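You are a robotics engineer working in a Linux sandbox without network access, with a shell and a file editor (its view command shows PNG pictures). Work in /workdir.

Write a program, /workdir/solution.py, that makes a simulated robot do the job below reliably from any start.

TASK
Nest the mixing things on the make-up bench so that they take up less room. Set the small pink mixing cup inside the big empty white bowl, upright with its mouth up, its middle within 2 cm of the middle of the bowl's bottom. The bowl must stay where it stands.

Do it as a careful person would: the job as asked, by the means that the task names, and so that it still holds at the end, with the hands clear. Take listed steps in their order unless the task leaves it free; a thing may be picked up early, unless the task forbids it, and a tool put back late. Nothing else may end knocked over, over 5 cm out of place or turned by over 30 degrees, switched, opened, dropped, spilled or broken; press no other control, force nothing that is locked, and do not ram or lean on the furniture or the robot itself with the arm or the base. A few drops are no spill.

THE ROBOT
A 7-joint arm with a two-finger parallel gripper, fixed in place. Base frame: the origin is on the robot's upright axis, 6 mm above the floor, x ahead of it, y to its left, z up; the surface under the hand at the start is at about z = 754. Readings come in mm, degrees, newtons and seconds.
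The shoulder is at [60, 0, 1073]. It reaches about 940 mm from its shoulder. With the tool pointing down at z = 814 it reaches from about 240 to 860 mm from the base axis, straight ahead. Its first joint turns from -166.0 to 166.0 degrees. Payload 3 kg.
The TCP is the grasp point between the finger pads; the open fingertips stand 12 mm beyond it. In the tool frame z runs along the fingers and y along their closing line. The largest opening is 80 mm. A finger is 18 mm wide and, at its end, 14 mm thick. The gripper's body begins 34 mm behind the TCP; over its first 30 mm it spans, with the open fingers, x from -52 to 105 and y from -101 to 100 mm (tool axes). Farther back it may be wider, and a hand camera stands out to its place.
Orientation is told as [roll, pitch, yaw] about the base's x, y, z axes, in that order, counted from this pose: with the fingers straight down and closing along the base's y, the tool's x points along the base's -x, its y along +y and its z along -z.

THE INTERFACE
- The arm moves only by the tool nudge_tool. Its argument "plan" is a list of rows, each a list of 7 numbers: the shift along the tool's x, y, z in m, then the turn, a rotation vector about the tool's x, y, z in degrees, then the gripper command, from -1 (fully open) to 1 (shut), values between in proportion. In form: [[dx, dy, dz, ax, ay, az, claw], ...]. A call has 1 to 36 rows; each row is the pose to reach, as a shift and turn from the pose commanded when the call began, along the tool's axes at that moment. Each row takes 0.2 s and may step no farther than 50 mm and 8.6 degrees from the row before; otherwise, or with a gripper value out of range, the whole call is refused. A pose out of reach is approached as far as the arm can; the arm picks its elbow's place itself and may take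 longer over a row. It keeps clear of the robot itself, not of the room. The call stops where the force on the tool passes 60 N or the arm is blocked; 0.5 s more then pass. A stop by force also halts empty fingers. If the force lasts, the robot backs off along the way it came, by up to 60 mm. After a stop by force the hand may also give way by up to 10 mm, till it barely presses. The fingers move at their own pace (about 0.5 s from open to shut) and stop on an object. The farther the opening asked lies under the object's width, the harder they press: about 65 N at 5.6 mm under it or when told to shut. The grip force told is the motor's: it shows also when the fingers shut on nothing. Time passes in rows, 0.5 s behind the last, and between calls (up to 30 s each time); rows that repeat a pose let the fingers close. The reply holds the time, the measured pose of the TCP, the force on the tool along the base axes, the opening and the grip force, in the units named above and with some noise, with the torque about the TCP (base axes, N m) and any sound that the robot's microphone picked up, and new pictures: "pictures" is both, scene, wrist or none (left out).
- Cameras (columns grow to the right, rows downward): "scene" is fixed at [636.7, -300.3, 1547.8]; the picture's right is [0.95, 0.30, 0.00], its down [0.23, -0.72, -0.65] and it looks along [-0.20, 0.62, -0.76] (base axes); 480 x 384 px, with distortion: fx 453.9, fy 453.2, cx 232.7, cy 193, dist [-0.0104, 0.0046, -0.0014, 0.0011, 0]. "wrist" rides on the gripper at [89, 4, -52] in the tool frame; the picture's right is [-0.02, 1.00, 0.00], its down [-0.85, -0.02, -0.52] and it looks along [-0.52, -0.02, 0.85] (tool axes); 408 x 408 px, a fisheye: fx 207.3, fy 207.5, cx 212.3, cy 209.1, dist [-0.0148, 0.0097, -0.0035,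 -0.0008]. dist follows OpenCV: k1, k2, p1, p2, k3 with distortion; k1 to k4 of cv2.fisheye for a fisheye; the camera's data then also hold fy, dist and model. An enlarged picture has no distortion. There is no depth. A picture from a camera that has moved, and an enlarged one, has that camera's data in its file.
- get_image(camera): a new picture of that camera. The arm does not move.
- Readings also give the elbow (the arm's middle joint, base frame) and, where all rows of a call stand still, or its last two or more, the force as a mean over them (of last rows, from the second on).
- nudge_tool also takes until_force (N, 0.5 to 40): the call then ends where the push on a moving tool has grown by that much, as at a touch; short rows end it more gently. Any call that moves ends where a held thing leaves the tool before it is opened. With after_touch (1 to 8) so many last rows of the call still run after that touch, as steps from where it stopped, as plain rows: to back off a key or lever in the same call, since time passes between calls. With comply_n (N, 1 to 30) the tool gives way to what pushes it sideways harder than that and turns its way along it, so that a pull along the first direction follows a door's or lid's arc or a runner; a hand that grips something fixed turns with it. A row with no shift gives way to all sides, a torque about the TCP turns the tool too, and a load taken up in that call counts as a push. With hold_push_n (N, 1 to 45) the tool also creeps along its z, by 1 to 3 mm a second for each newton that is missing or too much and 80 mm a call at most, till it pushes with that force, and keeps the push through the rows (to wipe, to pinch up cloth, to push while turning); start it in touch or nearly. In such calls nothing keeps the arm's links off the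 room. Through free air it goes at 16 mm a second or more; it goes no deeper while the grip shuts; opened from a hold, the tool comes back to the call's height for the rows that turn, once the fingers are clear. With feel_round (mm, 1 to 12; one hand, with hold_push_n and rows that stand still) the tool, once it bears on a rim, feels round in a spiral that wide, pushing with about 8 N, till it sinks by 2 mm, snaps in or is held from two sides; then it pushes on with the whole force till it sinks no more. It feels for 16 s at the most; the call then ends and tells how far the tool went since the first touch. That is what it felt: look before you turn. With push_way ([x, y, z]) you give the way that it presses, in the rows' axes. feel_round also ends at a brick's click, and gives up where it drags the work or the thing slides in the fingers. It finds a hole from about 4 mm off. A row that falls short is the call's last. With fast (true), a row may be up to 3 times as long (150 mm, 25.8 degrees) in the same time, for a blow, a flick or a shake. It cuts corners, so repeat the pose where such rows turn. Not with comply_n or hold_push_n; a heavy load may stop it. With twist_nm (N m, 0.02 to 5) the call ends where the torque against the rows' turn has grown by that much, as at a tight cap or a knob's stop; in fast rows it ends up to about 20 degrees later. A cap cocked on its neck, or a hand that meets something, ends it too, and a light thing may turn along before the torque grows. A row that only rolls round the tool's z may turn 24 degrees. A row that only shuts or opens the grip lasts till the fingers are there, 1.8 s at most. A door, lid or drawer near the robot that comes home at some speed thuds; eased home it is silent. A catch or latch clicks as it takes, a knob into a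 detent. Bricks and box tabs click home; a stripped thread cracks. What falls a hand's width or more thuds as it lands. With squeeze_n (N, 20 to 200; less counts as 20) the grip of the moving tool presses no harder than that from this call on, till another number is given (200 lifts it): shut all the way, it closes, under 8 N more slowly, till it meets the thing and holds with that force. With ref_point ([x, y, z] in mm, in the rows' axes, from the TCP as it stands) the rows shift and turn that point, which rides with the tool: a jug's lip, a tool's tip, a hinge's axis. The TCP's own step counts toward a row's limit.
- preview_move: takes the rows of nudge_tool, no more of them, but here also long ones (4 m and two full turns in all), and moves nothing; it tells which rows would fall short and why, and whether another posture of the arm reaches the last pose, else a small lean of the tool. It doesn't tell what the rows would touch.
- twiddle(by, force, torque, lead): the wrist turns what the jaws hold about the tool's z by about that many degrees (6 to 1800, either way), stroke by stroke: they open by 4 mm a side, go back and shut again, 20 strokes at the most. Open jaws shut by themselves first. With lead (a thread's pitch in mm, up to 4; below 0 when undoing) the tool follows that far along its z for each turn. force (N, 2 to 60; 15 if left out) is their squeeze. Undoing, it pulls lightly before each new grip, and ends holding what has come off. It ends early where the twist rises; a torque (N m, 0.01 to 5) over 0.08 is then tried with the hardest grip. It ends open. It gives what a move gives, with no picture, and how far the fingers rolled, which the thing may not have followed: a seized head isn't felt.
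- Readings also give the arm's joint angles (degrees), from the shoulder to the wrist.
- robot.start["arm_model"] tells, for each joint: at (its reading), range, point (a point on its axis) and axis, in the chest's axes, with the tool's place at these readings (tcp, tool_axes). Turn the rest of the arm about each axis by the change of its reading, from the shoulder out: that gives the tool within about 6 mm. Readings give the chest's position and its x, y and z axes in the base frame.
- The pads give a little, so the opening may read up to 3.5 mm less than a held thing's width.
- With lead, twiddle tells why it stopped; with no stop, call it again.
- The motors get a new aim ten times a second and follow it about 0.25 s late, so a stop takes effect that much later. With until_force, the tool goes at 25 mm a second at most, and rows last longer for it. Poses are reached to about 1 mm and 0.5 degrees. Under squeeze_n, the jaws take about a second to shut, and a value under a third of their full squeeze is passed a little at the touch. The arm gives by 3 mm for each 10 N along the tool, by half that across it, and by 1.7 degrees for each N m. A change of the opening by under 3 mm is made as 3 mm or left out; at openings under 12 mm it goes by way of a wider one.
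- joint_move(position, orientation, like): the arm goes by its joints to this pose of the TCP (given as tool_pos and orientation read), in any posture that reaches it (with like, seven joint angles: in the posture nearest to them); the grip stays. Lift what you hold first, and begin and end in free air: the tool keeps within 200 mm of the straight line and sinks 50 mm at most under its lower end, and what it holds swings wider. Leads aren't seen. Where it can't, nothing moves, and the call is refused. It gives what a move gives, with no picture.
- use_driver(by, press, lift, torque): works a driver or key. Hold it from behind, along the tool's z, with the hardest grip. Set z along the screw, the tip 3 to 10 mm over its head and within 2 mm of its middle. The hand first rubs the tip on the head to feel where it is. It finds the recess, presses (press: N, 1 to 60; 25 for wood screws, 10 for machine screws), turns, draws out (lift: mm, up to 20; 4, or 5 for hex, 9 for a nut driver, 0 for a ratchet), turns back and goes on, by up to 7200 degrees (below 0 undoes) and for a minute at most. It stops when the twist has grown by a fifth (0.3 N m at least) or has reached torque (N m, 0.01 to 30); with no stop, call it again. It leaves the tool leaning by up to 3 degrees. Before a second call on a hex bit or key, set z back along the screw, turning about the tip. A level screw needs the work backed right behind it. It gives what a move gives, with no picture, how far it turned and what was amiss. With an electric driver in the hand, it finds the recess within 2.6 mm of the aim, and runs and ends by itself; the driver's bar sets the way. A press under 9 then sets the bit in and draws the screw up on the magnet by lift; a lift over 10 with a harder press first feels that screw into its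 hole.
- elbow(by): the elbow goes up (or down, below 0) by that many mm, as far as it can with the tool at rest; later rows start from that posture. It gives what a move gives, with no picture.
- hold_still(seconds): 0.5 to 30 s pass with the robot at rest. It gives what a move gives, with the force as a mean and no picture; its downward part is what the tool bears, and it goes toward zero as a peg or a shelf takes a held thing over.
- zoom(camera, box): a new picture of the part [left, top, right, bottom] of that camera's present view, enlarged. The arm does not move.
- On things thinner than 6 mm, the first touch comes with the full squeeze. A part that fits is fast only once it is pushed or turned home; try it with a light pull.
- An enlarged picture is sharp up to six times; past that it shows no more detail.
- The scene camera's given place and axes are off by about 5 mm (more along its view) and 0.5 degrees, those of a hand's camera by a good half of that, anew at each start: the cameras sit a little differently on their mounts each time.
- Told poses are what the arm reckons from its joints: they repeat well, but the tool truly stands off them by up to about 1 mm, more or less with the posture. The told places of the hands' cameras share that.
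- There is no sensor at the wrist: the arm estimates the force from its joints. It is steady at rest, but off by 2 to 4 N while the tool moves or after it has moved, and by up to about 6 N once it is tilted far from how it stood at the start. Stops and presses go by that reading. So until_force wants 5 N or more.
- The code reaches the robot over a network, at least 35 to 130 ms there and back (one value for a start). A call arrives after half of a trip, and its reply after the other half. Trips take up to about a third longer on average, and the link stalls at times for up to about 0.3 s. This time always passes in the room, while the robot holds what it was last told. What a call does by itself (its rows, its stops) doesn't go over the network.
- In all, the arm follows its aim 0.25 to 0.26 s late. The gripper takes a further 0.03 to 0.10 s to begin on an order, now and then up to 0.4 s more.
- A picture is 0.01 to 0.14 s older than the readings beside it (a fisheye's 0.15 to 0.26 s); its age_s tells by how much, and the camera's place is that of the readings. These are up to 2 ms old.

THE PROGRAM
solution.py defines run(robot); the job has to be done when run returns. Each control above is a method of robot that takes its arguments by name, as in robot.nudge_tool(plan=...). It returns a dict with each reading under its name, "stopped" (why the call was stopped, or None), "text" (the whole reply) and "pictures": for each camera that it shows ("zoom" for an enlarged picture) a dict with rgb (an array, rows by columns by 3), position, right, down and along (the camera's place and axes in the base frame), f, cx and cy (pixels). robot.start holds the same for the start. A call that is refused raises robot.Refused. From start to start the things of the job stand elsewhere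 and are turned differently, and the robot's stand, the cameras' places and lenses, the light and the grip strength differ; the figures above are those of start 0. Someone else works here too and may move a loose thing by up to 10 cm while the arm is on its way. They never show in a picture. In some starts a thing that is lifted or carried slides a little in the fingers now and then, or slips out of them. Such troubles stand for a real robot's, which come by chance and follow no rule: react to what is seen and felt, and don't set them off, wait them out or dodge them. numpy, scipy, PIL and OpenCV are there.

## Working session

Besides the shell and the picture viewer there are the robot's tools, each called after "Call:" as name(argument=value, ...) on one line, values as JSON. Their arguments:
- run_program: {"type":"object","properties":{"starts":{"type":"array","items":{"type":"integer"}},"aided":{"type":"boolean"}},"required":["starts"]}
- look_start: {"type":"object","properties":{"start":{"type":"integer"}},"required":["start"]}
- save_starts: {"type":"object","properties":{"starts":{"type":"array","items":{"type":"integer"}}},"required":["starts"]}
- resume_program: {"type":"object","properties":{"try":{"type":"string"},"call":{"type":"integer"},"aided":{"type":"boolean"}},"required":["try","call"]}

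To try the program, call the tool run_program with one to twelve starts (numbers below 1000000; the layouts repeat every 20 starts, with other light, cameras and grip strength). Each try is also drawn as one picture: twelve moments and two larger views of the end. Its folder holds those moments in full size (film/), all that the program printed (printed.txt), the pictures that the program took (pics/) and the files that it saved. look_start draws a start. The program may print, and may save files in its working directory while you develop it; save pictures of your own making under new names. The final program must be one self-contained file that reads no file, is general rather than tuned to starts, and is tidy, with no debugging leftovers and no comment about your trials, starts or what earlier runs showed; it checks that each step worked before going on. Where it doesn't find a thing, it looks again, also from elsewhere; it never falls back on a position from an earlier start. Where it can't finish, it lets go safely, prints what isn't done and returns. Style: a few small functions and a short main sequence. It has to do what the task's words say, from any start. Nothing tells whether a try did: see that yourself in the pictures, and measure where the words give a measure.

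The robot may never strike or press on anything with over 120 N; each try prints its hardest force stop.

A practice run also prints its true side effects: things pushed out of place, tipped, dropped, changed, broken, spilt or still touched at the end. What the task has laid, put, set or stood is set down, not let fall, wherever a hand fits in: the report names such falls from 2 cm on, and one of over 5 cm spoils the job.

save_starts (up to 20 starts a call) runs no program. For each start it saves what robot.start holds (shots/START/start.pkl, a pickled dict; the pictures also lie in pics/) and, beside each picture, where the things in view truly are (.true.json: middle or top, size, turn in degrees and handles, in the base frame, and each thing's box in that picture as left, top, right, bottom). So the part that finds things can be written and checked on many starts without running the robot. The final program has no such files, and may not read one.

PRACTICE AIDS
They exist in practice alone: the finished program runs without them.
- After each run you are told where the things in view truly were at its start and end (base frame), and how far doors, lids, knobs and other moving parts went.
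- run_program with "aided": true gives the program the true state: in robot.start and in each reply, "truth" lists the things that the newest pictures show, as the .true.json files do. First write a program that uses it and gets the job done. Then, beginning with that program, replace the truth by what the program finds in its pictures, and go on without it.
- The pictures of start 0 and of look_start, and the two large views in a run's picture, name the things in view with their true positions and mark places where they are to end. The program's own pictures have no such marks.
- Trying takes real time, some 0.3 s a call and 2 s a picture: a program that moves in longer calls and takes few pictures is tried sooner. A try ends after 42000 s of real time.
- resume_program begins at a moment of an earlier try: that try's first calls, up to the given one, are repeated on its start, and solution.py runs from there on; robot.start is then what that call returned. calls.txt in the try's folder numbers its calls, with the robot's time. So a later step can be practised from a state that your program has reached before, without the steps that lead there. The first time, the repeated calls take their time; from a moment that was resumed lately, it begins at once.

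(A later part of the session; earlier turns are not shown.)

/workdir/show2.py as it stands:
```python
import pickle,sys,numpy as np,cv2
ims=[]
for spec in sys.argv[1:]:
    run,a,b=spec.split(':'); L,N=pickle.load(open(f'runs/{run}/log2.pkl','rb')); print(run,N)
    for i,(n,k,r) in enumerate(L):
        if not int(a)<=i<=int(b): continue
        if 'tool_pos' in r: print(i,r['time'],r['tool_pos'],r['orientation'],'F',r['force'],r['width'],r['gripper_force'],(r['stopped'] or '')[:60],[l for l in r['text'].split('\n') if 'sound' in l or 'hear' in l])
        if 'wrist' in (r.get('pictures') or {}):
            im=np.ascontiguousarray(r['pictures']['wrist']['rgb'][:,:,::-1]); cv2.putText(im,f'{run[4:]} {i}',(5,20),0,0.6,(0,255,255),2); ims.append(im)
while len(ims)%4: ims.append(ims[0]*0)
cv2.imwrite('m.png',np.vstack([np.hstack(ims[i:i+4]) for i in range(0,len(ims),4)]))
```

Call:
run_program(starts=[30,31,32,33,34,35,36,37,38,39,50,51], aided=true)

```text
start 30: the program ran to its end; ended at 56 s after 23 calls; force stops 0; side effects: none; picture: runs/009_start30/film.png
truly, at the start (base frame, mm): mask mixing cup middle [593.0, 434.0, 789.0], turned -69.0 degrees; rinse bowl top [187.0, 381.0, 766.0], turned -162.0 degrees; rinsing bowl middle [187.0, 381.0, 797.0], turned -162.0 degrees
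truly, at the end (base frame, mm): mask mixing cup middle [188.0, 380.0, 794.0], turned -32.0 degrees; rinse bowl top [187.0, 381.0, 766.0], turned -162.0 degrees; rinsing bowl middle [187.0, 381.0, 797.0], turned -162.0 degrees; palette lid middle [97.0, 606.0, 774.0], turned to -0.0 degrees (shut 0.0, open 115.0); tool pot middle [-6.0, 578.0, 812.0], turned -38.0 degrees; eyeshadow palette middle [97.0, 606.0, 766.0], turned 27.0 degrees; nail polish cap middle [-95.0, 476.0, 798.0], turned 30.0 degrees; nail polish bottle middle [-95.0, 476.0, 782.0], turned 30.0 degrees; middle bench drawer middle [337.0, 451.0, 655.0], slid to 54.5 (shut 0.0, open 280.0); nail polish cap middle [-106.0, 542.0, 798.0], turned -8.0 degrees; nail polish bottle middle [-106.0, 542.0, 782.0], turned -8.0 degrees; nail polish cap middle [-79.0, 611.0, 798.0], turned -17.0 degrees; kabuki brush middle [185.0, 723.0, 801.0], turned -111.0 degrees; nail polish bottle middle [-79.0, 611.0, 782.0], turned -17.0 degrees; silver ring middle [331.0, 687.0, 769.0], turned -65.0 degrees; ring dish middle [324.0, 701.0, 769.0], turned -65.0 degrees
truly, parts that move: palette lid turns from 0 (shut) to 115 (open) degrees: -0 at the start, -0 to -0 on the way, -0 at the end; middle bench drawer slides from 0 (shut) to 280 (open) mm: 54.5 at the start, 54.5 to 54.5 on the way, 54.5 at the end; left bench drawer slides from 0 (shut) to 280 (open) mm: 0 at the start, 0 to 0 on the way, 0 at the end; face brush head turns from 0 (shut) to 360 (open) degrees: 0 at the start, 0 to 0 on the way, 0 at the end; right bench drawer slides from 0 (shut) to 280 (open) mm: 0 at the start, 0 to 0 on the way, 0 at the end; mask pump slides from 0 (shut) to 11 (open) mm: -0 at the start, -0 to -0 on the way, -0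 at the end; jewellery bath button slides from 0 (shut) to 2 (open) mm: -0 at the start, -0 to -0 on the way, -0 at the end
Done: the cup stands in the bowl, 1 mm from its middle.

start 31: the program ran to its end; ended at 43 s after 19 calls; force stops 0; side effects: none; picture: runs/009_start31/film.png
truly, at the start (base frame, mm): mask mixing cup middle [607.0, 425.0, 796.0], turned 171.0 degrees; rinse bowl top [363.0, 356.0, 773.0], turned -147.0 degrees
truly, at the end (base frame, mm): mask mixing cup middle [363.0, 357.0, 801.0], turned 177.0 degrees; rinse bowl top [364.0, 357.0, 773.0], turned -147.0 degrees; rinsing bowl middle [364.0, 357.0, 804.0], turned -147.0 degrees; silver ring middle [465.0, 557.0, 776.0], turned -120.0 degrees; ring dish middle [473.0, 571.0, 776.0], turned -120.0 degrees; palette lid middle [207.0, 589.0, 781.0], turned to -0.0 degrees (shut 0.0, open 115.0); gold ring middle [481.0, 585.0, 776.0], turned -120.0 degrees; eyeshadow palette middle [207.0, 589.0, 773.0], turned -44.0 degrees; tool pot middle [89.0, 518.0, 818.0], turned -35.0 degrees; kabuki brush middle [361.0, 645.0, 808.0], turned -123.0 degrees; nail polish cap middle [75.0, 585.0, 809.0], turned -2.0 degrees; face cloth middle [609.0, 546.0, 769.0], its own corners [[522.0, 482.0, 769.0], [668.0, 461.0, 770.0], [693.0, 606.0, 769.0], [547.0, 628.0, 770.0]], 100% lying open; nail polish bottle middle [75.0, 585.0, 792.0], turned -2.0 degrees; nail polish cap middle [-19.0, 553.0, 809.0], turned -19.0 degrees
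truly, parts that move: palette lid turns from 0 (shut) to 115 (open) degrees: -0 at the start, -0 to -0 on the way, -0 at the end; face brush head turns from 0 (shut) to 360 (open) degrees: 0 at the start, 0 to 0 on the way, 0 at the end; jewellery bath button slides from 0 (shut) to 2 (open) mm: -0 at the start, -0 to -0 on the way, -0 at the end; jewellery bath lid turns from 0 (shut) to 100 (open) degrees: -0 at the start, -0 to -0 on the way, -0 at the end; mask pump slides from 0 (shut) to 11 (open) mm: -0 at the start, -0 to -0 on the way, -0 at the end; face brush button slides from 0 (shut) to 2 (open) mm: -0 at the start, -0 to -0 on the way, -0 at the end
Done: the cup stands in the bowl, 4 mm from its middle.

start 32: the program ran to its end; ended at 57 s after 23 calls; force stops 0; side effects: none; picture: runs/009_start32/film.png
truly, at the start (base frame, mm): mask mixing cup middle [753.0, 474.0, 786.0], turned 112.0 degrees; rinse bowl top [451.0, 499.0, 763.0], turned 31.0 degrees; rinsing bowl middle [451.0, 499.0, 793.0], turned 31.0 degrees
truly, at the end (base frame, mm): mask mixing cup middle [452.0, 499.0, 791.0], turned 134.0 degrees; rinse bowl top [452.0, 499.0, 763.0], turned 31.0 degrees; rinsing bowl middle [452.0, 499.0, 793.0], turned 31.0 degrees; face cloth middle [499.0, 689.0, 759.0], its own corners [[424.0, 611.0, 759.0], [572.0, 615.0, 759.0], [572.0, 762.0, 759.0], [424.0, 759.0, 760.0]], 100% lying open; silver ring middle [346.0, 737.0, 766.0], turned -112.0 degrees; ring dish middle [351.0, 751.0, 766.0], turned -112.0 degrees; gold ring middle [357.0, 766.0, 766.0], turned -112.0 degrees; face brush head middle [623.0, 758.0, 872.0], turned to 0.0 degrees (shut 0.0, open 360.0); mask spatula middle [678.0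, 636.0, 761.0], turned 22.0 degrees; face brush button middle [622.0, 759.0, 830.0], slid to -0.0 (shut 0.0, open 2.0); electric face brush middle [613.0, 776.0, 825.0], turned 29.0 degrees; jewellery bath button middle [440.0, 824.0, 796.0], slid to -0.0 (shut 0.0, open 2.0); kabuki brush middle [203.0, 753.0, 798.0], turned -39.0 degrees; palette lid middle [107.0, 686.0, 771.0], turned to -0.0 degrees (shut 0.0, open 115.0); eyeshadow palette middle [107.0, 687.0, 763.0], turned 15.0 degrees; jewellery bath lid middle [440.0, 896.0, 848.0], turned to -0.0 degrees (shut 0.0, open 100.0)
truly, parts that move: face brush head turns from 0 (shut) to 360 (open) degrees: 0 at the start, 0 to 0 on the way, 0 at the end; palette lid turns from 0 (shut) to 115 (open) degrees: -0 at the start, -0 to -0 on the way, -0 at the end; face brush button slides from 0 (shut) to 2 (open) mm: -0 at the start, -0 to -0 on the way, -0 at the end; jewellery bath button slides from 0 (shut) to 2 (open) mm: -0 at the start, -0 to -0 on the way, -0 at the end; mask pump slides from 0 (shut) to 11 (open) mm: -0 at the start, -0 to -0 on the way, -0 at the end; glass cleaner trigger turns from 0 (shut) to 22 (open) degrees: -0 at the start, -0 to -0 on the way, -0 at the end; right bench drawer slides from 0 (shut) to 280 (open) mm: 0 at the start, 0 to 0 on the way, 0 at the end; jewellery bath lid turns from 0 (shut) to 100 (open) degrees: -0 at the start, -0 to -0 on the way, -0 at the end
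Done: the cup stands in the bowl, 3 mm from its middle.

start 33: the program ran to its end; ended at 44 s after 19 calls; force stops 0; side effects: none; picture: runs/009_start33/film.png
truly, at the start (base frame, mm): mask mixing cup middle [636.0, 586.0, 793.0], turned -172.0 degrees; rinse bowl top [371.0, 461.0, 771.0], turned -139.0 degrees; rinsing bowl middle [371.0, 461.0, 801.0], turned -139.0 degrees
truly, at the end (base frame, mm): mask mixing cup middle [372.0, 461.0, 798.0], turned -160.0 degrees; rinse bowl top [371.0, 461.0, 771.0], turned -139.0 degrees; rinsing bowl middle [371.0, 461.0, 801.0], turned -139.0 degrees; silver ring middle [296.0, 640.0, 773.0], turned -107.0 degrees; ring dish middle [301.0, 655.0, 774.0], turned -107.0 degrees; middle bench drawer middle [305.0, 456.0, 659.0], slid to 51.5 (shut 0.0, open 280.0); gold ring middle [306.0, 670.0, 773.0], turned -107.0 degrees; face cloth middle [457.0, 671.0, 767.0], its own corners [[384.0, 591.0, 767.0], [531.0, 599.0, 767.0], [527.0, 746.0, 767.0], [380.0, 738.0, 767.0]], 100% lying open; palette lid middle [84.0, 594.0, 779.0], turned to -0.0 degrees (shut 0.0, open 115.0); eyeshadow palette middle [84.0, 594.0, 770.0], turned 51.0 degrees; jewellery bath button middle [394.0, 804.0, 804.0], slid to -0.0 (shut 0.0, open 2.0); mask spatula middle [627.0, 664.0, 769.0], turned 29.0 degrees; tool pot middle [-25.0, 572.0, 816.0], turned 49.0 degrees; face brush head middle [516.0, 838.0, 880.0], turned to 0.0 degrees (shut 0.0, open 360.0)
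truly, parts that move: middle bench drawer slides from 0 (shut) to 280 (open) mm: 51.5 at the start, 51.5 to 51.5 on the way, 51.5 at the end; palette lid turns from 0 (shut) to 115 (open) degrees: -0 at the start, -0 to -0 on the way, -0 at the end; jewellery bath button slides from 0 (shut) to 2 (open) mm: -0 at the start, -0 to -0 on the way, -0 at the end; mask pump slides from 0 (shut) to 11 (open) mm: -0 at the start, -0 to -0 on the way, -0 at the end; face brush head turns from 0 (shut) to 360 (open) degrees: 0 at the start, 0 to 0 on the way, 0 at the end; face brush button slides from 0 (shut) to 2 (open) mm: -0 at the start, -0 to -0 on the way, -0 at the end; glass cleaner trigger turns from 0 (shut) to 22 (open) degrees: -0 at the start, -0 to -0 on the way, -0 at the end; soap pump slides from 0 (shut) to 11 (open) mm: -0 at the start, -0 to -0 on the way, -0 at the end
Done: the cup stands in the bowl, 3 mm from its middle.

start 34: the program ran to its end; ended at 44 s after 19 calls; force stops 0; side effects: none; picture: runs/009_start34/film.png
truly, at the start (base frame, mm): mask mixing cup middle [665.0, 425.0, 789.0], turned -136.0 degrees; rinse bowl top [344.0, 388.0, 767.0], turned -180.0 degrees; tool pot middle [88.0, 575.0, 812.0], turned 25.0 degrees; nail polish cap middle [9.0, 583.0, 798.0], turned -2.0 degrees; nail polish cap middle [-37.0, 588.0, 798.0], turned -16.0 degrees; nail polish bottle middle [9.0, 583.0, 782.0], turned -2.0 degrees; nail polish cap middle [-9.0, 629.0, 798.0], turned 11.0 degrees; rinsing bowl middle [344.0, 388.0, 797.0], turned -180.0 degrees; nail polish bottle middle [-37.0, 588.0, 782.0], turned -16.0 degrees; nail polish bottle middle [-9.0, 629.0, 782.0], turned 11.0 degrees; palette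 lid middle [260.0, 621.0, 774.0], turned to -0.0 degrees (shut 0.0, open 115.0); eyeshadow palette middle [260.0, 621.0, 766.0], turned 64.0 degrees
truly, at the end (base frame, mm): mask mixing cup middle [346.0, 388.0, 794.0], turned -114.0 degrees; rinse bowl top [344.0, 388.0, 767.0], turned -180.0 degrees; rinsing bowl middle [344.0, 388.0, 797.0], turned -180.0 degrees; palette lid middle [260.0, 621.0, 774.0], turned to -0.0 degrees (shut 0.0, open 115.0); eyeshadow palette middle [260.0, 621.0, 766.0], turned 64.0 degrees; silver ring middle [448.0, 604.0, 769.0], turned -102.0 degrees; ring dish middle [451.0, 620.0, 769.0], turned -102.0 degrees; tool pot middle [88.0, 575.0, 812.0], turned 25.0 degrees; gold ring middle [454.0, 635.0, 769.0], turned -102.0 degrees; kabuki brush middle [329.0, 699.0, 801.0], turned -130.0 degrees; nail polish cap middle [9.0, 583.0, 798.0], turned -2.0 degrees; face cloth middle [591.0, 610.0, 762.0], its own corners [[507.0, 542.0, 763.0], [654.0, 527.0, 763.0], [672.0, 674.0, 762.0], [525.0, 688.0, 763.0]], 100% lying open; nail polish bottle middle [9.0, 583.0, 782.0], turned -2.0 degrees; nail polish cap middle [-37.0, 588.0, 798.0], turned -16.0 degrees
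truly, parts that move: palette lid turns from 0 (shut) to 115 (open) degrees: -0 at the start, -0 to -0 on the way, -0 at the end; middle bench drawer slides from 0 (shut) to 280 (open) mm: 0 at the start, 0 to 0 on the way, 0 at the end; face brush head turns from 0 (shut) to 360 (open) degrees: 0 at the start, 0 to 0 on the way, 0 at the end; jewellery bath button slides from 0 (shut) to 2 (open) mm: -0 at the start, -0 to -0 on the way, -0 at the end; mask pump slides from 0 (shut) to 11 (open) mm: -0 at the start, -0 to -0 on the way, -0 at the end
Done: the cup stands in the bowl, 3 mm from its middle.

start 35: the program ran to its end; ended at 88 s after 37 calls; force stops 0; side effects: none; picture: runs/009_start35/film.png
truly, at the start (base frame, mm): mask mixing cup middle [786.0, 358.0, 790.0], turned 62.0 degrees; rinse bowl top [273.0, 388.0, 767.0], turned -51.0 degrees; rinsing bowl middle [273.0, 388.0, 797.0], turned -51.0 degrees
truly, at the end (base frame, mm): mask mixing cup middle [274.0, 387.0, 795.0], turned -144.0 degrees; rinse bowl top [273.0, 388.0, 767.0], turned -51.0 degrees; rinsing bowl middle [273.0, 388.0, 797.0], turned -51.0 degrees; palette lid middle [167.0, 593.0, 775.0], turned to -0.0 degrees (shut 0.0, open 115.0); eyeshadow palette middle [167.0, 593.0, 766.0], turned -29.0 degrees; silver ring middle [345.0, 645.0, 769.0], turned -88.0 degrees; kabuki brush middle [185.0, 682.0, 801.0], turned -57.0 degrees; ring dish middle [345.0, 661.0, 770.0], turned -88.0 degrees; gold ring middle [344.0, 677.0, 769.0], turned -88.0 degrees; tool pot middle [-43.0, 569.0, 812.0], turned 2.0 degrees; face cloth middle [484.0, 618.0, 763.0], its own corners [[407.0, 542.0, 763.0], [554.0, 542.0, 763.0], [558.0, 689.0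, 763.0], [410.0, 689.0, 764.0]], 100% lying open; nail polish cap middle [-93.0, 533.0, 800.0], turned 4.0 degrees; nail polish bottle middle [-93.0, 533.0, 784.0], turned 4.0 degrees
truly, parts that move: palette lid turns from 0 (shut) to 115 (open) degrees: -0 at the start, -0 to -0 on the way, -0 at the end; right bench drawer slides from 0 (shut) to 280 (open) mm: -0 at the start, -0 to -0 on the way, -0 at the end; jewellery bath button slides from 0 (shut) to 2 (open) mm: -0 at the start, -0 to -0 on the way, -0 at the end; middle bench drawer slides from 0 (shut) to 280 (open) mm: 0 at the start, 0 to 0 on the way, 0 at the end
Setback: a move did not get there (stopped in row 18: the held thing left the tool; the commanded pose is now the measured one).
Done: the cup stands in the bowl, 2 mm from its middle.

start 36: the program ran to its end; ended at 44 s after 19 calls; force stops 0; side effects: none; picture: runs/009_start36/film.png
truly, at the start (base frame, mm): mask mixing cup middle [520.0, 365.0, 795.0], turned -57.0 degrees; rinse bowl top [215.0, 443.0, 772.0], turned -132.0 degrees; rinsing bowl middle [215.0, 443.0, 802.0], turned -132.0 degrees; nail polish cap middle [-83.0, 508.0, 810.0], turned 57.0 degrees; palette lid middle [146.0, 605.0, 780.0], turned to -0.0 degrees (shut 0.0, open 115.0); eyeshadow palette middle [146.0, 606.0, 772.0], turned -26.0 degrees; nail polish bottle middle [-83.0, 508.0, 791.0], turned 57.0 degrees; tool pot middle [-48.0, 611.0, 817.0], turned 60.0 degrees; kabuki brush middle [162.0, 696.0, 807.0], turned -56.0 degrees; middle bench drawer middle [299.0, 498.0, 661.0], slid to 0.0 (shut 0.0, open 280.0); silver ring middle [292.0, 668.0, 775.0], turned -122.0 degrees; nail polish cap middle [-139.0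, 603.0, 810.0], turned 18.0 degrees; ring dish middle [300.0, 681.0, 775.0], turned -122.0 degrees
truly, at the end (base frame, mm): mask mixing cup middle [217.0, 443.0, 800.0], turned -25.0 degrees; rinse bowl top [216.0, 444.0, 772.0], turned -132.0 degrees; rinsing bowl middle [216.0, 444.0, 802.0], turned -132.0 degrees; palette lid middle [146.0, 605.0, 780.0], turned to -0.0 degrees (shut 0.0, open 115.0); eyeshadow palette middle [146.0, 606.0, 772.0], turned -26.0 degrees; middle bench drawer middle [299.0, 498.0, 661.0], slid to 0.0 (shut 0.0, open 280.0); kabuki brush middle [162.0, 696.0, 807.0], turned -56.0 degrees; silver ring middle [292.0, 668.0, 775.0], turned -122.0 degrees; nail polish cap middle [-83.0, 508.0, 810.0], turned 57.0 degrees; ring dish middle [300.0, 681.0, 775.0], turned -122.0 degrees; nail polish bottle middle [-83.0, 508.0, 791.0], turned 57.0 degrees; tool pot middle [-48.0, 611.0, 817.0], turned 60.0 degrees; gold ring middle [309.0, 695.0, 775.0], turned -122.0 degrees; face cloth middle [458.0, 657.0, 768.0], its own corners [[383.0, 580.0, 768.0], [531.0, 583.0, 768.0], [531.0, 730.0, 768.0], [383.0, 727.0, 769.0]], 100% lying open; nail polish cap middle [-139.0, 603.0, 810.0], turned 18.0 degrees; nail polish cap middle [-162.0, 558.0, 810.0], turned -9.0 degrees
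truly, parts that move: palette lid turns from 0 (shut) to 115 (open) degrees: -0 at the start, -0 to -0 on the way, -0 at the end; middle bench drawer slides from 0 (shut) to 280 (open) mm: 0 at the start, 0 to 0 on the way, 0 at the end; left bench drawer slides from 0 (shut) to 280 (open) mm: 0 at the start, 0 to 0 on the way, 0 at the end; right bench drawer slides from 0 (shut) to 280 (open) mm: 0 at the start, 0 to 0 on the way, 0 at the end; face brush head turns from 0 (shut) to 360 (open) degrees: 0 at the start, 0 to 0 on the way, 0 at the end; face brush button slides from 0 (shut) to 2 (open) mm: -0 at the start, -0 to -0 on the way, -0 at the end
Done: the cup stands in the bowl, 2 mm from its middle.

start 37: the program ran to its end; ended at 44 s after 19 calls; force stops 0; side effects: none; picture: runs/009_start37/film.png
truly, at the start (base frame, mm): mask mixing cup middle [569.0, 568.0, 791.0], turned 85.0 degrees; rinse bowl top [227.0, 484.0, 768.0], turned 133.0 degrees; rinsing bowl middle [227.0, 484.0, 798.0], turned 133.0 degrees; tool pot middle [28.0, 627.0, 813.0], turned -14.0 degrees; palette lid middle [187.0, 652.0, 776.0], turned to -0.0 degrees (shut 0.0, open 115.0); eyeshadow palette middle [187.0, 652.0, 767.0], turned -33.0 degrees; nail polish cap middle [-40.0, 622.0, 802.0], turned -11.0 degrees; nail polish cap middle [-118.0, 534.0, 802.0], turned -19.0 degrees; nail polish bottle middle [-40.0, 622.0, 785.0], turned -11.0 degrees; nail polish bottle middle [-118.0, 534.0, 785.0], turned -19.0 degrees; kabuki brush middle [251.0, 781.0, 802.0], turned -72.0 degrees; nail polish cap middle [-97.0, 684.0, 802.0], turned 37.0 degrees; middle bench drawer middle [347.0, 530.0, 656.0], slid to 30.1 (shut 0.0, open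 280.0)
truly, at the end (base frame, mm): mask mixing cup middle [226.0, 481.0, 796.0], turned 108.0 degrees; rinse bowl top [227.0, 482.0, 768.0], turned 133.0 degrees; rinsing bowl middle [227.0, 482.0, 798.0], turned 133.0 degrees; palette lid middle [187.0, 652.0, 776.0], turned to -0.0 degrees (shut 0.0, open 115.0); eyeshadow palette middle [187.0, 652.0, 767.0], turned -33.0 degrees; tool pot middle [28.0, 627.0, 813.0], turned -14.0 degrees; middle bench drawer middle [347.0, 530.0, 656.0], slid to 30.1 (shut 0.0, open 280.0); nail polish cap middle [-40.0, 622.0, 802.0], turned -11.0 degrees; nail polish bottle middle [-40.0, 622.0, 785.0], turned -11.0 degrees; kabuki brush middle [251.0, 781.0, 802.0], turned -72.0 degrees; nail polish cap middle [-118.0, 534.0, 802.0], turned -19.0 degrees; silver ring middle [356.0, 744.0, 770.0], turned -84.0 degrees; nail polish bottle middle [-118.0, 534.0, 785.0], turned -19.0 degrees; ring dish middle [355.0, 760.0, 771.0], turned -84.0 degrees; left bench drawer middle [-46.0, 521.0, 656.0], slid to 0.0 (shut 0.0, open 280.0); gold ring middle [353.0, 776.0, 770.0], turned -84.0 degrees
truly, parts that move: palette lid turns from 0 (shut) to 115 (open) degrees: -0 at the start, -0 to -0 on the way, -0 at the end; middle bench drawer slides from 0 (shut) to 280 (open) mm: 30.1 at the start, 30.1 to 30.1 on the way, 30.1 at the end; left bench drawer slides from 0 (shut) to 280 (open) mm: 0 at the start, 0 to 0 on the way, 0 at the end
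Done: the cup stands in the bowl, 2 mm from its middle.

start 38: the program ran to its end; ended at 47 s after 19 calls; force stops 0; side effects: none; picture: runs/009_start38/film.png
truly, at the start (base frame, mm): mask mixing cup middle [693.0, 474.0, 782.0], turned 138.0 degrees; rinse bowl top [233.0, 436.0, 759.0], turned 142.0 degrees; rinsing bowl middle [233.0, 436.0, 789.0], turned 142.0 degrees
truly, at the end (base frame, mm): mask mixing cup middle [235.0, 436.0, 787.0], turned 167.0 degrees; rinse bowl top [233.0, 436.0, 759.0], turned 142.0 degrees; rinsing bowl middle [233.0, 436.0, 789.0], turned 142.0 degrees; middle bench drawer middle [295.0, 476.0, 647.0], slid to 37.8 (shut 0.0, open 280.0); palette lid middle [146.0, 652.0, 767.0], turned to -0.0 degrees (shut 0.0, open 115.0); eyeshadow palette middle [147.0, 652.0, 759.0], turned -41.0 degrees; tool pot middle [-53.0, 571.0, 804.0], turned -21.0 degrees; silver ring middle [317.0, 696.0, 762.0], turned -88.0 degrees; ring dish middle [317.0, 712.0, 762.0], turned -88.0 degrees; gold ring middle [316.0, 728.0, 762.0], turned -88.0 degrees; kabuki brush middle [214.0, 776.0, 794.0], turned -61.0 degrees; face cloth middle [456.0, 670.0, 755.0], its own corners [[380.0, 594.0, 755.0], [527.0, 594.0, 755.0], [530.0, 742.0, 755.0], [383.0, 741.0, 756.0]], 100% lying open; nail polish cap middle [-125.0, 563.0, 796.0], turned 19.0 degrees; nail polish cap middle [-80.0, 652.0, 796.0], turned 17.0 degrees; nail polish bottle middle [-125.0, 563.0, 778.0], turned 19.0 degrees; left bench drawer middle [-97.0, 469.0, 647.0], slid to 31.8 (shut 0.0, open 280.0)
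truly, parts that move: palette lid turns from 0 (shut) to 115 (open) degrees: -0 at the start, -0 to -0 on the way, -0 at the end; middle bench drawer slides from 0 (shut) to 280 (open) mm: 37.8 at the start, 37.8 to 37.8 on the way, 37.8 at the end; left bench drawer slides from 0 (shut) to 280 (open) mm: 31.8 at the start, 31.8 to 31.8 on the way, 31.8 at the end; glass cleaner trigger turns from 0 (shut) to 22 (open) degrees: -0 at the start, -0 to -0 on the way, -0 at the end; face brush head turns from 0 (shut) to 360 (open) degrees: 0 at the start, 0 to 0 on the way, 0 at the end; mask pump slides from 0 (shut) to 11 (open) mm: -0 at the start, -0 to -0 on the way, -0 at the end; soap pump slides from 0 (shut) to 11 (open) mm: -0 at the start, -0 to -0 on the way, -0 at the end
Done: the cup stands in the bowl, 4 mm from its middle.

start 39: the program ran to its end; ended at 52 s after 23 calls; force stops 0; side effects: none; picture: runs/009_start39/film.png
truly, at the start (base frame, mm): mask mixing cup middle [653.0, 303.0, 792.0], turned -132.0 degrees; rinse bowl top [463.0, 386.0, 769.0], turned 72.0 degrees; palette lid middle [166.0, 575.0, 777.0], turned to -0.0 degrees (shut 0.0, open 115.0); eyeshadow palette middle [165.0, 576.0, 768.0], turned 26.0 degrees; rinsing bowl middle [463.0, 386.0, 799.0], turned 72.0 degrees; kabuki brush middle [285.0, 629.0, 803.0], turned -151.0 degrees; tool pot middle [14.0, 603.0, 814.0], turned -5.0 degrees; nail polish cap middle [-40.0, 573.0, 800.0], turned -3.0 degrees; nail polish bottle middle [-40.0, 573.0, 785.0], turned -3.0 degrees; silver ring middle [382.0, 596.0, 771.0], turned -155.0 degrees; nail polish cap middle [-86.0, 579.0, 800.0], turned -17.0 degrees; nail polish cap middle [-57.0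, 619.0, 800.0], turned 10.0 degrees; ring dish middle [397.0, 603.0, 772.0], turned -155.0 degrees; nail polish bottle middle [-86.0, 579.0, 785.0], turned -17.0 degrees; gold ring middle [411.0, 610.0, 771.0], turned -155.0 degrees; middle bench drawer middle [361.0, 453.0, 657.0], slid to 0.0 (shut 0.0, open 280.0)
truly, at the end (base frame, mm): mask mixing cup middle [464.0, 386.0, 797.0], turned -114.0 degrees; rinse bowl top [463.0, 386.0, 769.0], turned 72.0 degrees; rinsing bowl middle [463.0, 386.0, 799.0], turned 72.0 degrees; silver ring middle [382.0, 596.0, 771.0], turned -155.0 degrees; ring dish middle [397.0, 603.0, 772.0], turned -155.0 degrees; gold ring middle [411.0, 610.0, 771.0], turned -155.0 degrees; face cloth middle [542.0, 588.0, 765.0], its own corners [[457.0, 522.0, 765.0], [603.0, 505.0, 765.0], [625.0, 651.0, 765.0], [478.0, 668.0, 766.0]], 100% lying open; middle bench drawer middle [361.0, 453.0, 657.0], slid to 0.0 (shut 0.0, open 280.0); kabuki brush middle [285.0, 629.0, 803.0], turned -151.0 degrees; mask spatula middle [689.0, 490.0, 767.0], turned 16.0 degrees; palette lid middle [166.0, 575.0, 777.0], turned to -0.0 degrees (shut 0.0, open 115.0); face brush head middle [677.0, 655.0, 878.0], turned to 0.0 degrees (shut 0.0, open 360.0); eyeshadow palette middle [165.0, 576.0, 768.0], turned 26.0 degrees; face brush button middle [676.0, 657.0, 836.0], slid to -0.0 (shut 0.0, open 2.0); jewellery bath button middle [503.0, 730.0, 802.0], slid to -0.0 (shut 0.0, open 2.0); electric face brush middle [669.0, 675.0, 831.0], turned 22.0 degrees
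truly, parts that move: palette lid turns from 0 (shut) to 115 (open) degrees: -0 at the start, -0 to -0 on the way, -0 at the end; middle bench drawer slides from 0 (shut) to 280 (open) mm: 0 at the start, 0 to 0 on the way, 0 at the end; face brush head turns from 0 (shut) to 360 (open) degrees: 0 at the start, 0 to 0 on the way, 0 at the end; jewellery bath button slides from 0 (shut) to 2 (open) mm: -0 at the start, -0 to -0 on the way, -0 at the end; face brush button slides from 0 (shut) to 2 (open) mm: -0 at the start, -0 to -0 on the way, -0 at the end; right bench drawer slides from 0 (shut) to 280 (open) mm: 0 at the start, 0 to 0 on the way, 0 at the end; glass cleaner trigger turns from 0 (shut) to 22 (open) degrees: -0 at the start, -0 to -0 on the way, -0 at the end; mask pump slides from 0 (shut) to 11 (open) mm: -0 at the start, -0 to -0 on the way, -0 at the end
Done: the cup stands in the bowl, 3 mm from its middle.

start 50: the program ran to its end; ended at 46 s after 19 calls; force stops 0; side effects: none; picture: runs/009_start50/film.png
truly, at the start (base frame, mm): mask mixing cup middle [593.0, 434.0, 789.0], turned -69.0 degrees; rinse bowl top [187.0, 381.0, 766.0], turned -162.0 degrees; tool pot middle [-6.0, 578.0, 812.0], turned -38.0 degrees; palette lid middle [97.0, 606.0, 774.0], turned to -0.0 degrees (shut 0.0, open 115.0); rinsing bowl middle [187.0, 381.0, 797.0], turned -162.0 degrees; eyeshadow palette middle [97.0, 606.0, 766.0], turned 27.0 degrees; kabuki brush middle [185.0, 723.0, 801.0], turned -111.0 degrees; nail polish cap middle [-79.0, 611.0, 798.0], turned -17.0 degrees; nail polish cap middle [-95.0, 476.0, 798.0], turned 30.0 degrees; nail polish cap middle [-106.0, 542.0, 798.0], turned -8.0 degrees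; nail polish bottle middle [-79.0, 611.0, 782.0], turned -17.0 degrees; nail polish bottle middle [-95.0, 476.0, 782.0], turned 30.0 degrees; nail polish bottle middle [-106.0, 542.0, 782.0], turned -8.0 degrees; silver ring middle [331.0, 687.0, 769.0], turned -65.0 degrees; ring dish middle [324.0, 701.0, 769.0], turned -65.0 degrees; gold ring middle [317.0, 716.0, 769.0], turned -65.0 degrees
truly, at the end (base frame, mm): mask mixing cup middle [186.0, 380.0, 794.0], turned -36.0 degrees; rinse bowl top [187.0, 380.0, 766.0], turned -162.0 degrees; rinsing bowl middle [187.0, 380.0, 797.0], turned -162.0 degrees; palette lid middle [97.0, 606.0, 774.0], turned to -0.0 degrees (shut 0.0, open 115.0); tool pot middle [-6.0, 578.0, 812.0], turned -38.0 degrees; eyeshadow palette middle [97.0, 606.0, 766.0], turned 27.0 degrees; nail polish cap middle [-95.0, 476.0, 798.0], turned 30.0 degrees; nail polish bottle middle [-95.0, 476.0, 782.0], turned 30.0 degrees; middle bench drawer middle [337.0, 451.0, 655.0], slid to 54.5 (shut 0.0, open 280.0); nail polish cap middle [-106.0, 542.0, 798.0], turned -8.0 degrees; nail polish bottle middle [-106.0, 542.0, 782.0], turned -8.0 degrees; left bench drawer middle [-59.0, 461.0, 655.0], slid to 0.0 (shut 0.0, open 280.0); kabuki brush middle [185.0, 723.0, 801.0], turned -111.0 degrees; silver ring middle [331.0, 687.0, 769.0], turned -65.0 degrees; ring dish middle [324.0, 701.0, 769.0], turned -65.0 degrees; gold ring middle [317.0, 716.0, 769.0], turned -65.0 degrees
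truly, parts that move: palette lid turns from 0 (shut) to 115 (open) degrees: -0 at the start, -0 to -0 on the way, -0 at the end; middle bench drawer slides from 0 (shut) to 280 (open) mm: 54.5 at the start, 54.5 to 54.5 on the way, 54.5 at the end; left bench drawer slides from 0 (shut) to 280 (open) mm: 0 at the start, 0 to 0 on the way, 0 at the end; right bench drawer slides from 0 (shut) to 280 (open) mm: 0 at the start, 0 to 0 on the way, 0 at the end; face brush head turns from 0 (shut) to 360 (open) degrees: 0 at the start, 0 to 0 on the way, 0 at the end; mask pump slides from 0 (shut) to 11 (open) mm: -0 at the start, -0 to -0 on the way, -0 at the end; jewellery bath button slides from 0 (shut) to 2 (open) mm: -0 at the start, -0 to -0 on the way, -0 at the end
Done: the cup stands in the bowl, 3 mm from its middle.

start 51: the program ran to its end; ended at 44 s after 19 calls; force stops 0; side effects: none; picture: runs/009_start51/film.png
truly, at the start (base frame, mm): mask mixing cup middle [607.0, 425.0, 796.0], turned 171.0 degrees; rinse bowl top [363.0, 356.0, 773.0], turned -147.0 degrees; tool pot middle [89.0, 518.0, 818.0], turned -35.0 degrees; nail polish cap middle [75.0, 585.0, 809.0], turned -2.0 degrees; palette lid middle [207.0, 589.0, 781.0], turned to -0.0 degrees (shut 0.0, open 115.0); nail polish cap middle [-19.0, 553.0, 809.0], turned -19.0 degrees; nail polish cap middle [11.0, 593.0, 809.0], turned 8.0 degrees; rinsing bowl middle [363.0, 356.0, 804.0], turned -147.0 degrees; nail polish bottle middle [75.0, 585.0, 792.0], turned -2.0 degrees; eyeshadow palette middle [207.0, 589.0, 773.0], turned -44.0 degrees; nail polish bottle middle [-19.0, 553.0, 792.0], turned -19.0 degrees; nail polish bottle middle [11.0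, 593.0, 792.0], turned 8.0 degrees; kabuki brush middle [361.0, 645.0, 808.0], turned -123.0 degrees; silver ring middle [465.0, 557.0, 776.0], turned -120.0 degrees
truly, at the end (base frame, mm): mask mixing cup middle [363.0, 356.0, 801.0], turned -177.0 degrees; rinse bowl top [363.0, 356.0, 773.0], turned -147.0 degrees; rinsing bowl middle [363.0, 356.0, 804.0], turned -147.0 degrees; middle bench drawer middle [425.0, 416.0, 662.0], slid to 0.0 (shut 0.0, open 280.0); silver ring middle [465.0, 557.0, 776.0], turned -120.0 degrees; ring dish middle [473.0, 571.0, 776.0], turned -120.0 degrees; palette lid middle [207.0, 589.0, 781.0], turned to -0.0 degrees (shut 0.0, open 115.0); tool pot middle [89.0, 518.0, 818.0], turned -35.0 degrees; eyeshadow palette middle [207.0, 589.0, 773.0], turned -44.0 degrees; gold ring middle [481.0, 585.0, 776.0], turned -120.0 degrees; kabuki brush middle [361.0, 645.0, 808.0], turned -123.0 degrees; nail polish cap middle [75.0, 585.0, 809.0], turned -2.0 degrees; face cloth middle [609.0, 546.0, 769.0], its own corners [[522.0, 483.0, 769.0], [668.0, 461.0, 770.0], [693.0, 606.0, 769.0], [547.0, 628.0, 770.0]], 100% lying open; nail polish bottle middle [75.0, 585.0, 792.0], turned -2.0 degrees; left bench drawer middle [36.0, 461.0, 662.0], slid to 0.0 (shut 0.0, open 280.0); nail polish cap middle [-19.0, 553.0, 809.0], turned -19.0 degrees
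truly, parts that move: palette lid turns from 0 (shut) to 115 (open) degrees: -0 at the start, -0 to -0 on the way, -0 at the end; middle bench drawer slides from 0 (shut) to 280 (open) mm: 0 at the start, 0 to 0 on the way, 0 at the end; jewellery bath button slides from 0 (shut) to 2 (open) mm: -0 at the start, -0 to -0 on the way, -0 at the end; left bench drawer slides from 0 (shut) to 280 (open) mm: 0 at the start, 0 to 0 on the way, 0 at the end; face brush head turns from 0 (shut) to 360 (open) degrees: 0 at the start, 0 to 0 on the way, 0 at the end; face brush button slides from 0 (shut) to 2 (open) mm: -0 at the start, -0 to -0 on the way, -0 at the end; jewellery bath lid turns from 0 (shut) to 100 (open) degrees: -0 at the start, -0 to -0 on the way, -0 at the end; mask pump slides from 0 (shut) to 11 (open) mm: -0 at the start, -0 to -0 on the way, -0 at the end
Done: the cup stands in the bowl, 2 mm from its middle.
```

```bash
cd /workdir && python3 rep.py 009 && python3 rep.py 009_start35 -v && python3 show2.py 009_start35:11:19
```

```text
runs/009_start30/log2.pkl
   tri r79.6 e[ 0.4 -1.6  2.2] m1.1 | tri r21.8 e[-66.   -0.2  58.6] m19.3 | tri r33.5 e[ 0.4  0.  -0.1] m0.7 | hand[  0 -28  25] t1 | END [ 1. -1. -3.] 0
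runs/009_start31/log2.pkl
   tri r81.3 e[-0.7 -1.  -2.4] m0.5 | tri r32.2 e[ 2.4 -1.7 -5.3] m1.6 | hand[ -1 -29  22] t1 | END [-1.  0. -3.] 0
runs/009_start32/log2.pkl
   tri r80.3 e[ 0.9 -2.   0. ] m0.3 | tri r22.6 e[-89.4 -15.4  55. ] m16.5 | tri r33.8 e[ 0.3  0.3 -0.9] m0.3 | hand[ -1 -29  27] t1 | END [ 0.  0. -2.] 0
runs/009_start33/log2.pkl
   tri r80.9 e[ 0.1 -1.1  1.2] m0.7 | tri r34.0 e[0.2 1.1 0.6] m0.4 | hand[  0 -29  26] t1 | END [ 1.  0. -3.] 0
runs/009_start34/log2.pkl
   tri r80.4 e[ 1.9 -2.2  4.8] m0.8 | tri r33.8 e[ 1.5 -1.1  4.6] m0.6 | hand[  0 -28  29] t1 | END [ 2.  0. -3.] 0
runs/009_start35/log2.pkl
   tri r81.7 e[-0.3 -0.8 -3.2] m0.6 | tri r34.0 e[ 0.8 -0.1 -1. ] m0.4 | hand[  0   2 100] t0 | tri r79.8 e[ 1.3 -1.7 -0.1] m0.7 | tri r34.4 e[ 0.2  1.2 -1.5] m0.5 | hand[  0 -28  23] t0 | END [ 1. -1. -2.] 0
runs/009_start36/log2.pkl
   tri r81.8 e[1.  0.6 0.4] m0.3 | tri r34.1 e[ 0.4  1.3 -0.3] m0.6 | hand[  1 -28  26] t0 | END [ 1. -1. -2.] 0
runs/009_start37/log2.pkl
   tri r80.5 e[-0.7 -2.3 -7.9] m0.5 | tri r33.8 e[-0.8 -0.2 -8.5] m1.0 | hand[  1 -28  17] t0 | END [-1. -1. -2.] 0
runs/009_start38/log2.pkl
   tri r81.0 e[ 1.3 -0.2  2.9] m0.8 | tri r33.7 e[1.  1.1 3.5] m0.8 | hand[  0 -27  28] t1 | END [ 2.  0. -2.] 0
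runs/009_start39/log2.pkl
   tri r80.5 e[-0.5 -0.5  1.9] m0.4 | tri r22.1 e[-72.  -48.1  57.3] m11.7 | tri r33.8 e[-0.9  1.4  2. ] m0.5 | hand[  0 -29  27] t1 | END [ 1.  0. -2.] 0
runs/009_start50/log2.pkl
   tri r80.6 e[-0.6 -1.1  2.5] m0.2 | tri r34.1 e[0.8 0.3 1.4] m0.5 | hand[ -1 -28  26] t1 | END [-1.  0. -3.] 0
runs/009_start51/log2.pkl
   tri r81.0 e[0.5 0.  0.1] m0.3 | tri r34.1 e[ 1.8  1.  -0.2] m0.6 | hand[  0 -28  24] t0 | END [ 0.  0. -3.] 0
runs/009_start35/log2.pkl
0 start 0.0 [400.6, 90.1, 1084.3] [0.0, 0.0, 0.0] 80.0  ([786.0, 358.0, 790.0], 0)
1 nudge_tool 3.2 [302.9, 414.3, 1042.9] [-0.1, -0.1, 59.5] 80.0  ([786.0, 358.0, 790.0], 0)
2 nudge_tool 5.0 [241.4, 328.4, 998.0] [0.0, 0.3, 61.2] 80.0  ([786.0, 358.0, 790.0], 0)
3 nudge_tool 8.6 [240.3, 329.1, 998.5] [0.0, 0.1, 151.4] 80.0  ([786.0, 358.0, 790.0], 0)
4 nudge_tool 10.2 [242.9, 329.8, 927.6] [-0.3, -0.4, 150.8] 80.0  ([786.0, 358.0, 790.0], 0)
5 nudge_tool 11.9 [243.0, 330.1, 977.5] [-0.4, -0.4, 150.8] 80.0  False
6 nudge_tool 16.5 [496.1, 202.8, 1043.2] [-0.1, 0.1, 25.1] 80.0  ([786.0, 358.0, 790.0], 0)
7 nudge_tool 19.4 [732.0, 329.8, 982.9] [-0.2, 0.2, 26.1] 80.0  ([786.0, 358.0, 790.0], 0)
8 nudge_tool 23.0 [729.4, 330.7, 981.6] [-0.5, 0.0, 116.2] 80.0  ([786.0, 358.0, 790.0], 0)
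9 nudge_tool 24.8 [728.5, 330.0, 866.1] [0.2, -0.1, 116.2] 80.0  ([786.0, 358.0, 790.0], 0)
10 nudge_tool 26.2 [750.0, 339.5, 857.2] [-9.7, 0.2, 116.2] 38.7  ([786.0, 358.0, 790.0], 0)
11 nudge_tool 29.0 [758.9, 343.6, 807.9] [-10.0, -0.2, 116.1] 38.7  False
12 nudge_tool 30.8 [758.8, 343.6, 807.9] [-10.0, -0.1, 116.2] 3.8  False
13 nudge_tool 32.5 [757.0, 343.8, 896.1] [-9.9, -0.2, 116.1] 3.5  False
14 nudge_tool 36.4 [257.4, 357.6, 894.1] [-10.4, 0.7, 151.2] 0.0 stopped in row 18: the held thing left the tool; the commanded pose is ([266.0, 371.0, 795.0], 0)
15 nudge_tool 37.8 [257.4, 357.6, 894.2] [-10.3, 0.6, 151.2] 28.2  False
16 nudge_tool 38.9 [253.3, 351.0, 933.7] [-10.3, 0.6, 151.2] 28.2  False
17 nudge_tool 39.9 [253.4, 351.3, 977.1] [-10.3, 0.6, 151.2] 28.2  False
18 nudge_tool 43.4 [291.6, 420.9, 1043.0] [-0.2, 0.2, 61.2] 80.0  ([266.0, 371.0, 795.0], 0)
19 nudge_tool 44.9 [290.7, 420.8, 1043.1] [0.3, -0.3, 61.2] 80.0  ([266.0, 371.0, 795.0], 0)
20 nudge_tool 46.6 [242.8, 332.4, 997.5] [-0.1, 0.0, 61.2] 80.0  ([266.0, 371.0, 795.0], 0)
21 nudge_tool 50.2 [242.1, 331.9, 998.2] [-0.1, 0.2, 151.2] 80.0  ([266.0, 371.0, 795.0], 0)
22 nudge_tool 51.8 [242.7, 329.7, 928.2] [0.1, -0.3, 151.1] 80.0  ([266.0, 371.0, 795.0], 0)
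23 nudge_tool 53.2 [242.7, 330.4, 976.9] [0.0, -0.3, 151.1] 80.0  False
24 nudge_tool 56.7 [294.0, 419.2, 1042.7] [-0.1, 0.3, 60.5] 80.0  ([266.0, 371.0, 795.0], 0)
25 nudge_tool 58.7 [235.2, 313.1, 981.4] [0.0, -0.2, 61.0] 80.0  ([266.0, 371.0, 795.0], 0)
26 nudge_tool 62.5 [235.8, 320.1, 982.1] [0.1, 0.1, 151.2] 80.0  ([266.0, 371.0, 795.0], 0)
27 nudge_tool 64.2 [233.9, 317.2, 866.0] [0.0, 0.1, 151.2] 80.0  ([266.0, 371.0, 795.0], 0)
28 nudge_tool 68.8 [245.1, 407.8, 862.2] [-9.9, 0.0, 31.2] 37.8  ([266.0, 371.0, 795.0], 0)
29 nudge_tool 71.6 [248.7, 399.6, 812.7] [-9.9, 0.0, 31.3] 37.8  False
30 nudge_tool 73.3 [248.6, 399.6, 812.7] [-9.9, 0.0, 31.3] 4.8  False
31 nudge_tool 75.1 [250.5, 400.4, 899.5] [-9.9, 0.0, 31.3] 4.8  False
32 nudge_tool 79.6 [258.2, 359.2, 899.8] [-10.0, 0.0, 150.6] 4.8  ([274.0, 387.0, 882.0], 0)
33 nudge_tool 81.2 [258.8, 358.7, 839.1] [-10.0, 0.0, 151.1] 4.8  False
34 nudge_tool 84.4 [258.7, 359.3, 812.5] [-10.0, 0.0, 151.1] 4.8 stopped in row 13: the force on the tool changed by as much as was ask False
35 nudge_tool 85.7 [258.5, 358.8, 812.5] [-10.0, 0.0, 151.1] 27.8  False
36 nudge_tool 86.9 [254.5, 352.0, 851.2] [-10.0, -0.1, 151.0] 27.8  False
37 nudge_tool 88.5 [254.8, 352.5, 943.5] [-10.0, 0.0, 151.1] 27.8  ([274.0, 387.0, 795.0], 0)
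   tri r81.7 e[-0.3 -0.8 -3.2] m0.6 | tri r34.0 e[ 0.8 -0.1 -1. ] m0.4 | hand[  0   2 100] t0 | tri r79.8 e[ 1.3 -1.7 -0.1] m0.7 | tri r34.4 e[ 0.2  1.2 -1.5] m0.5 | hand[  0 -28  23] t0 | END [ 1. -1. -2.] 0
009_start35 [(5, [272.7, 387.2, 829.8], 81.7, 0.6), (10, [786.8, 357.9, 816.0], 34.0, 0.4), (23, [274.3, 387.3, 832.9], 79.8, 0.7), (28, [266.2, 372.2, 820.5], 34.4, 0.5)]
11 29.0 [758.9, 343.6, 807.9] [-10.0, -0.2, 116.1] F [0.4, 0.4, 1.1] 38.7 0.0  []
12 30.8 [758.8, 343.6, 807.9] [-10.0, -0.1, 116.2] F [0.3, 0.2, 1.4] 3.8 26.4  []
13 32.5 [757.0, 343.8, 896.1] [-9.9, -0.2, 116.1] F [-1.5, 0.2, -1.1] 3.5 27.0  []
14 36.4 [257.4, 357.6, 894.1] [-10.4, 0.7, 151.2] F [-0.9, -1.1, 1.1] 0.0 21.5 stopped in row 18: the held thing left the tool; the command []
15 37.8 [257.4, 357.6, 894.2] [-10.3, 0.6, 151.2] F [-0.2, -1.1, 1.0] 28.2 0.0  []
16 38.9 [253.3, 351.0, 933.7] [-10.3, 0.6, 151.2] F [-1.2, -0.5, -0.1] 28.2 0.2  []
17 39.9 [253.4, 351.3, 977.1] [-10.3, 0.6, 151.2] F [-1.8, -0.3, 1.2] 28.2 0.1  []
18 43.4 [291.6, 420.9, 1043.0] [-0.2, 0.2, 61.2] F [-0.9, -1.2, 0.8] 80.0 0.1  []
19 44.9 [290.7, 420.8, 1043.1] [0.3, -0.3, 61.2] F [-1.8, -0.5, 0.9] 80.0 0.1  []
```

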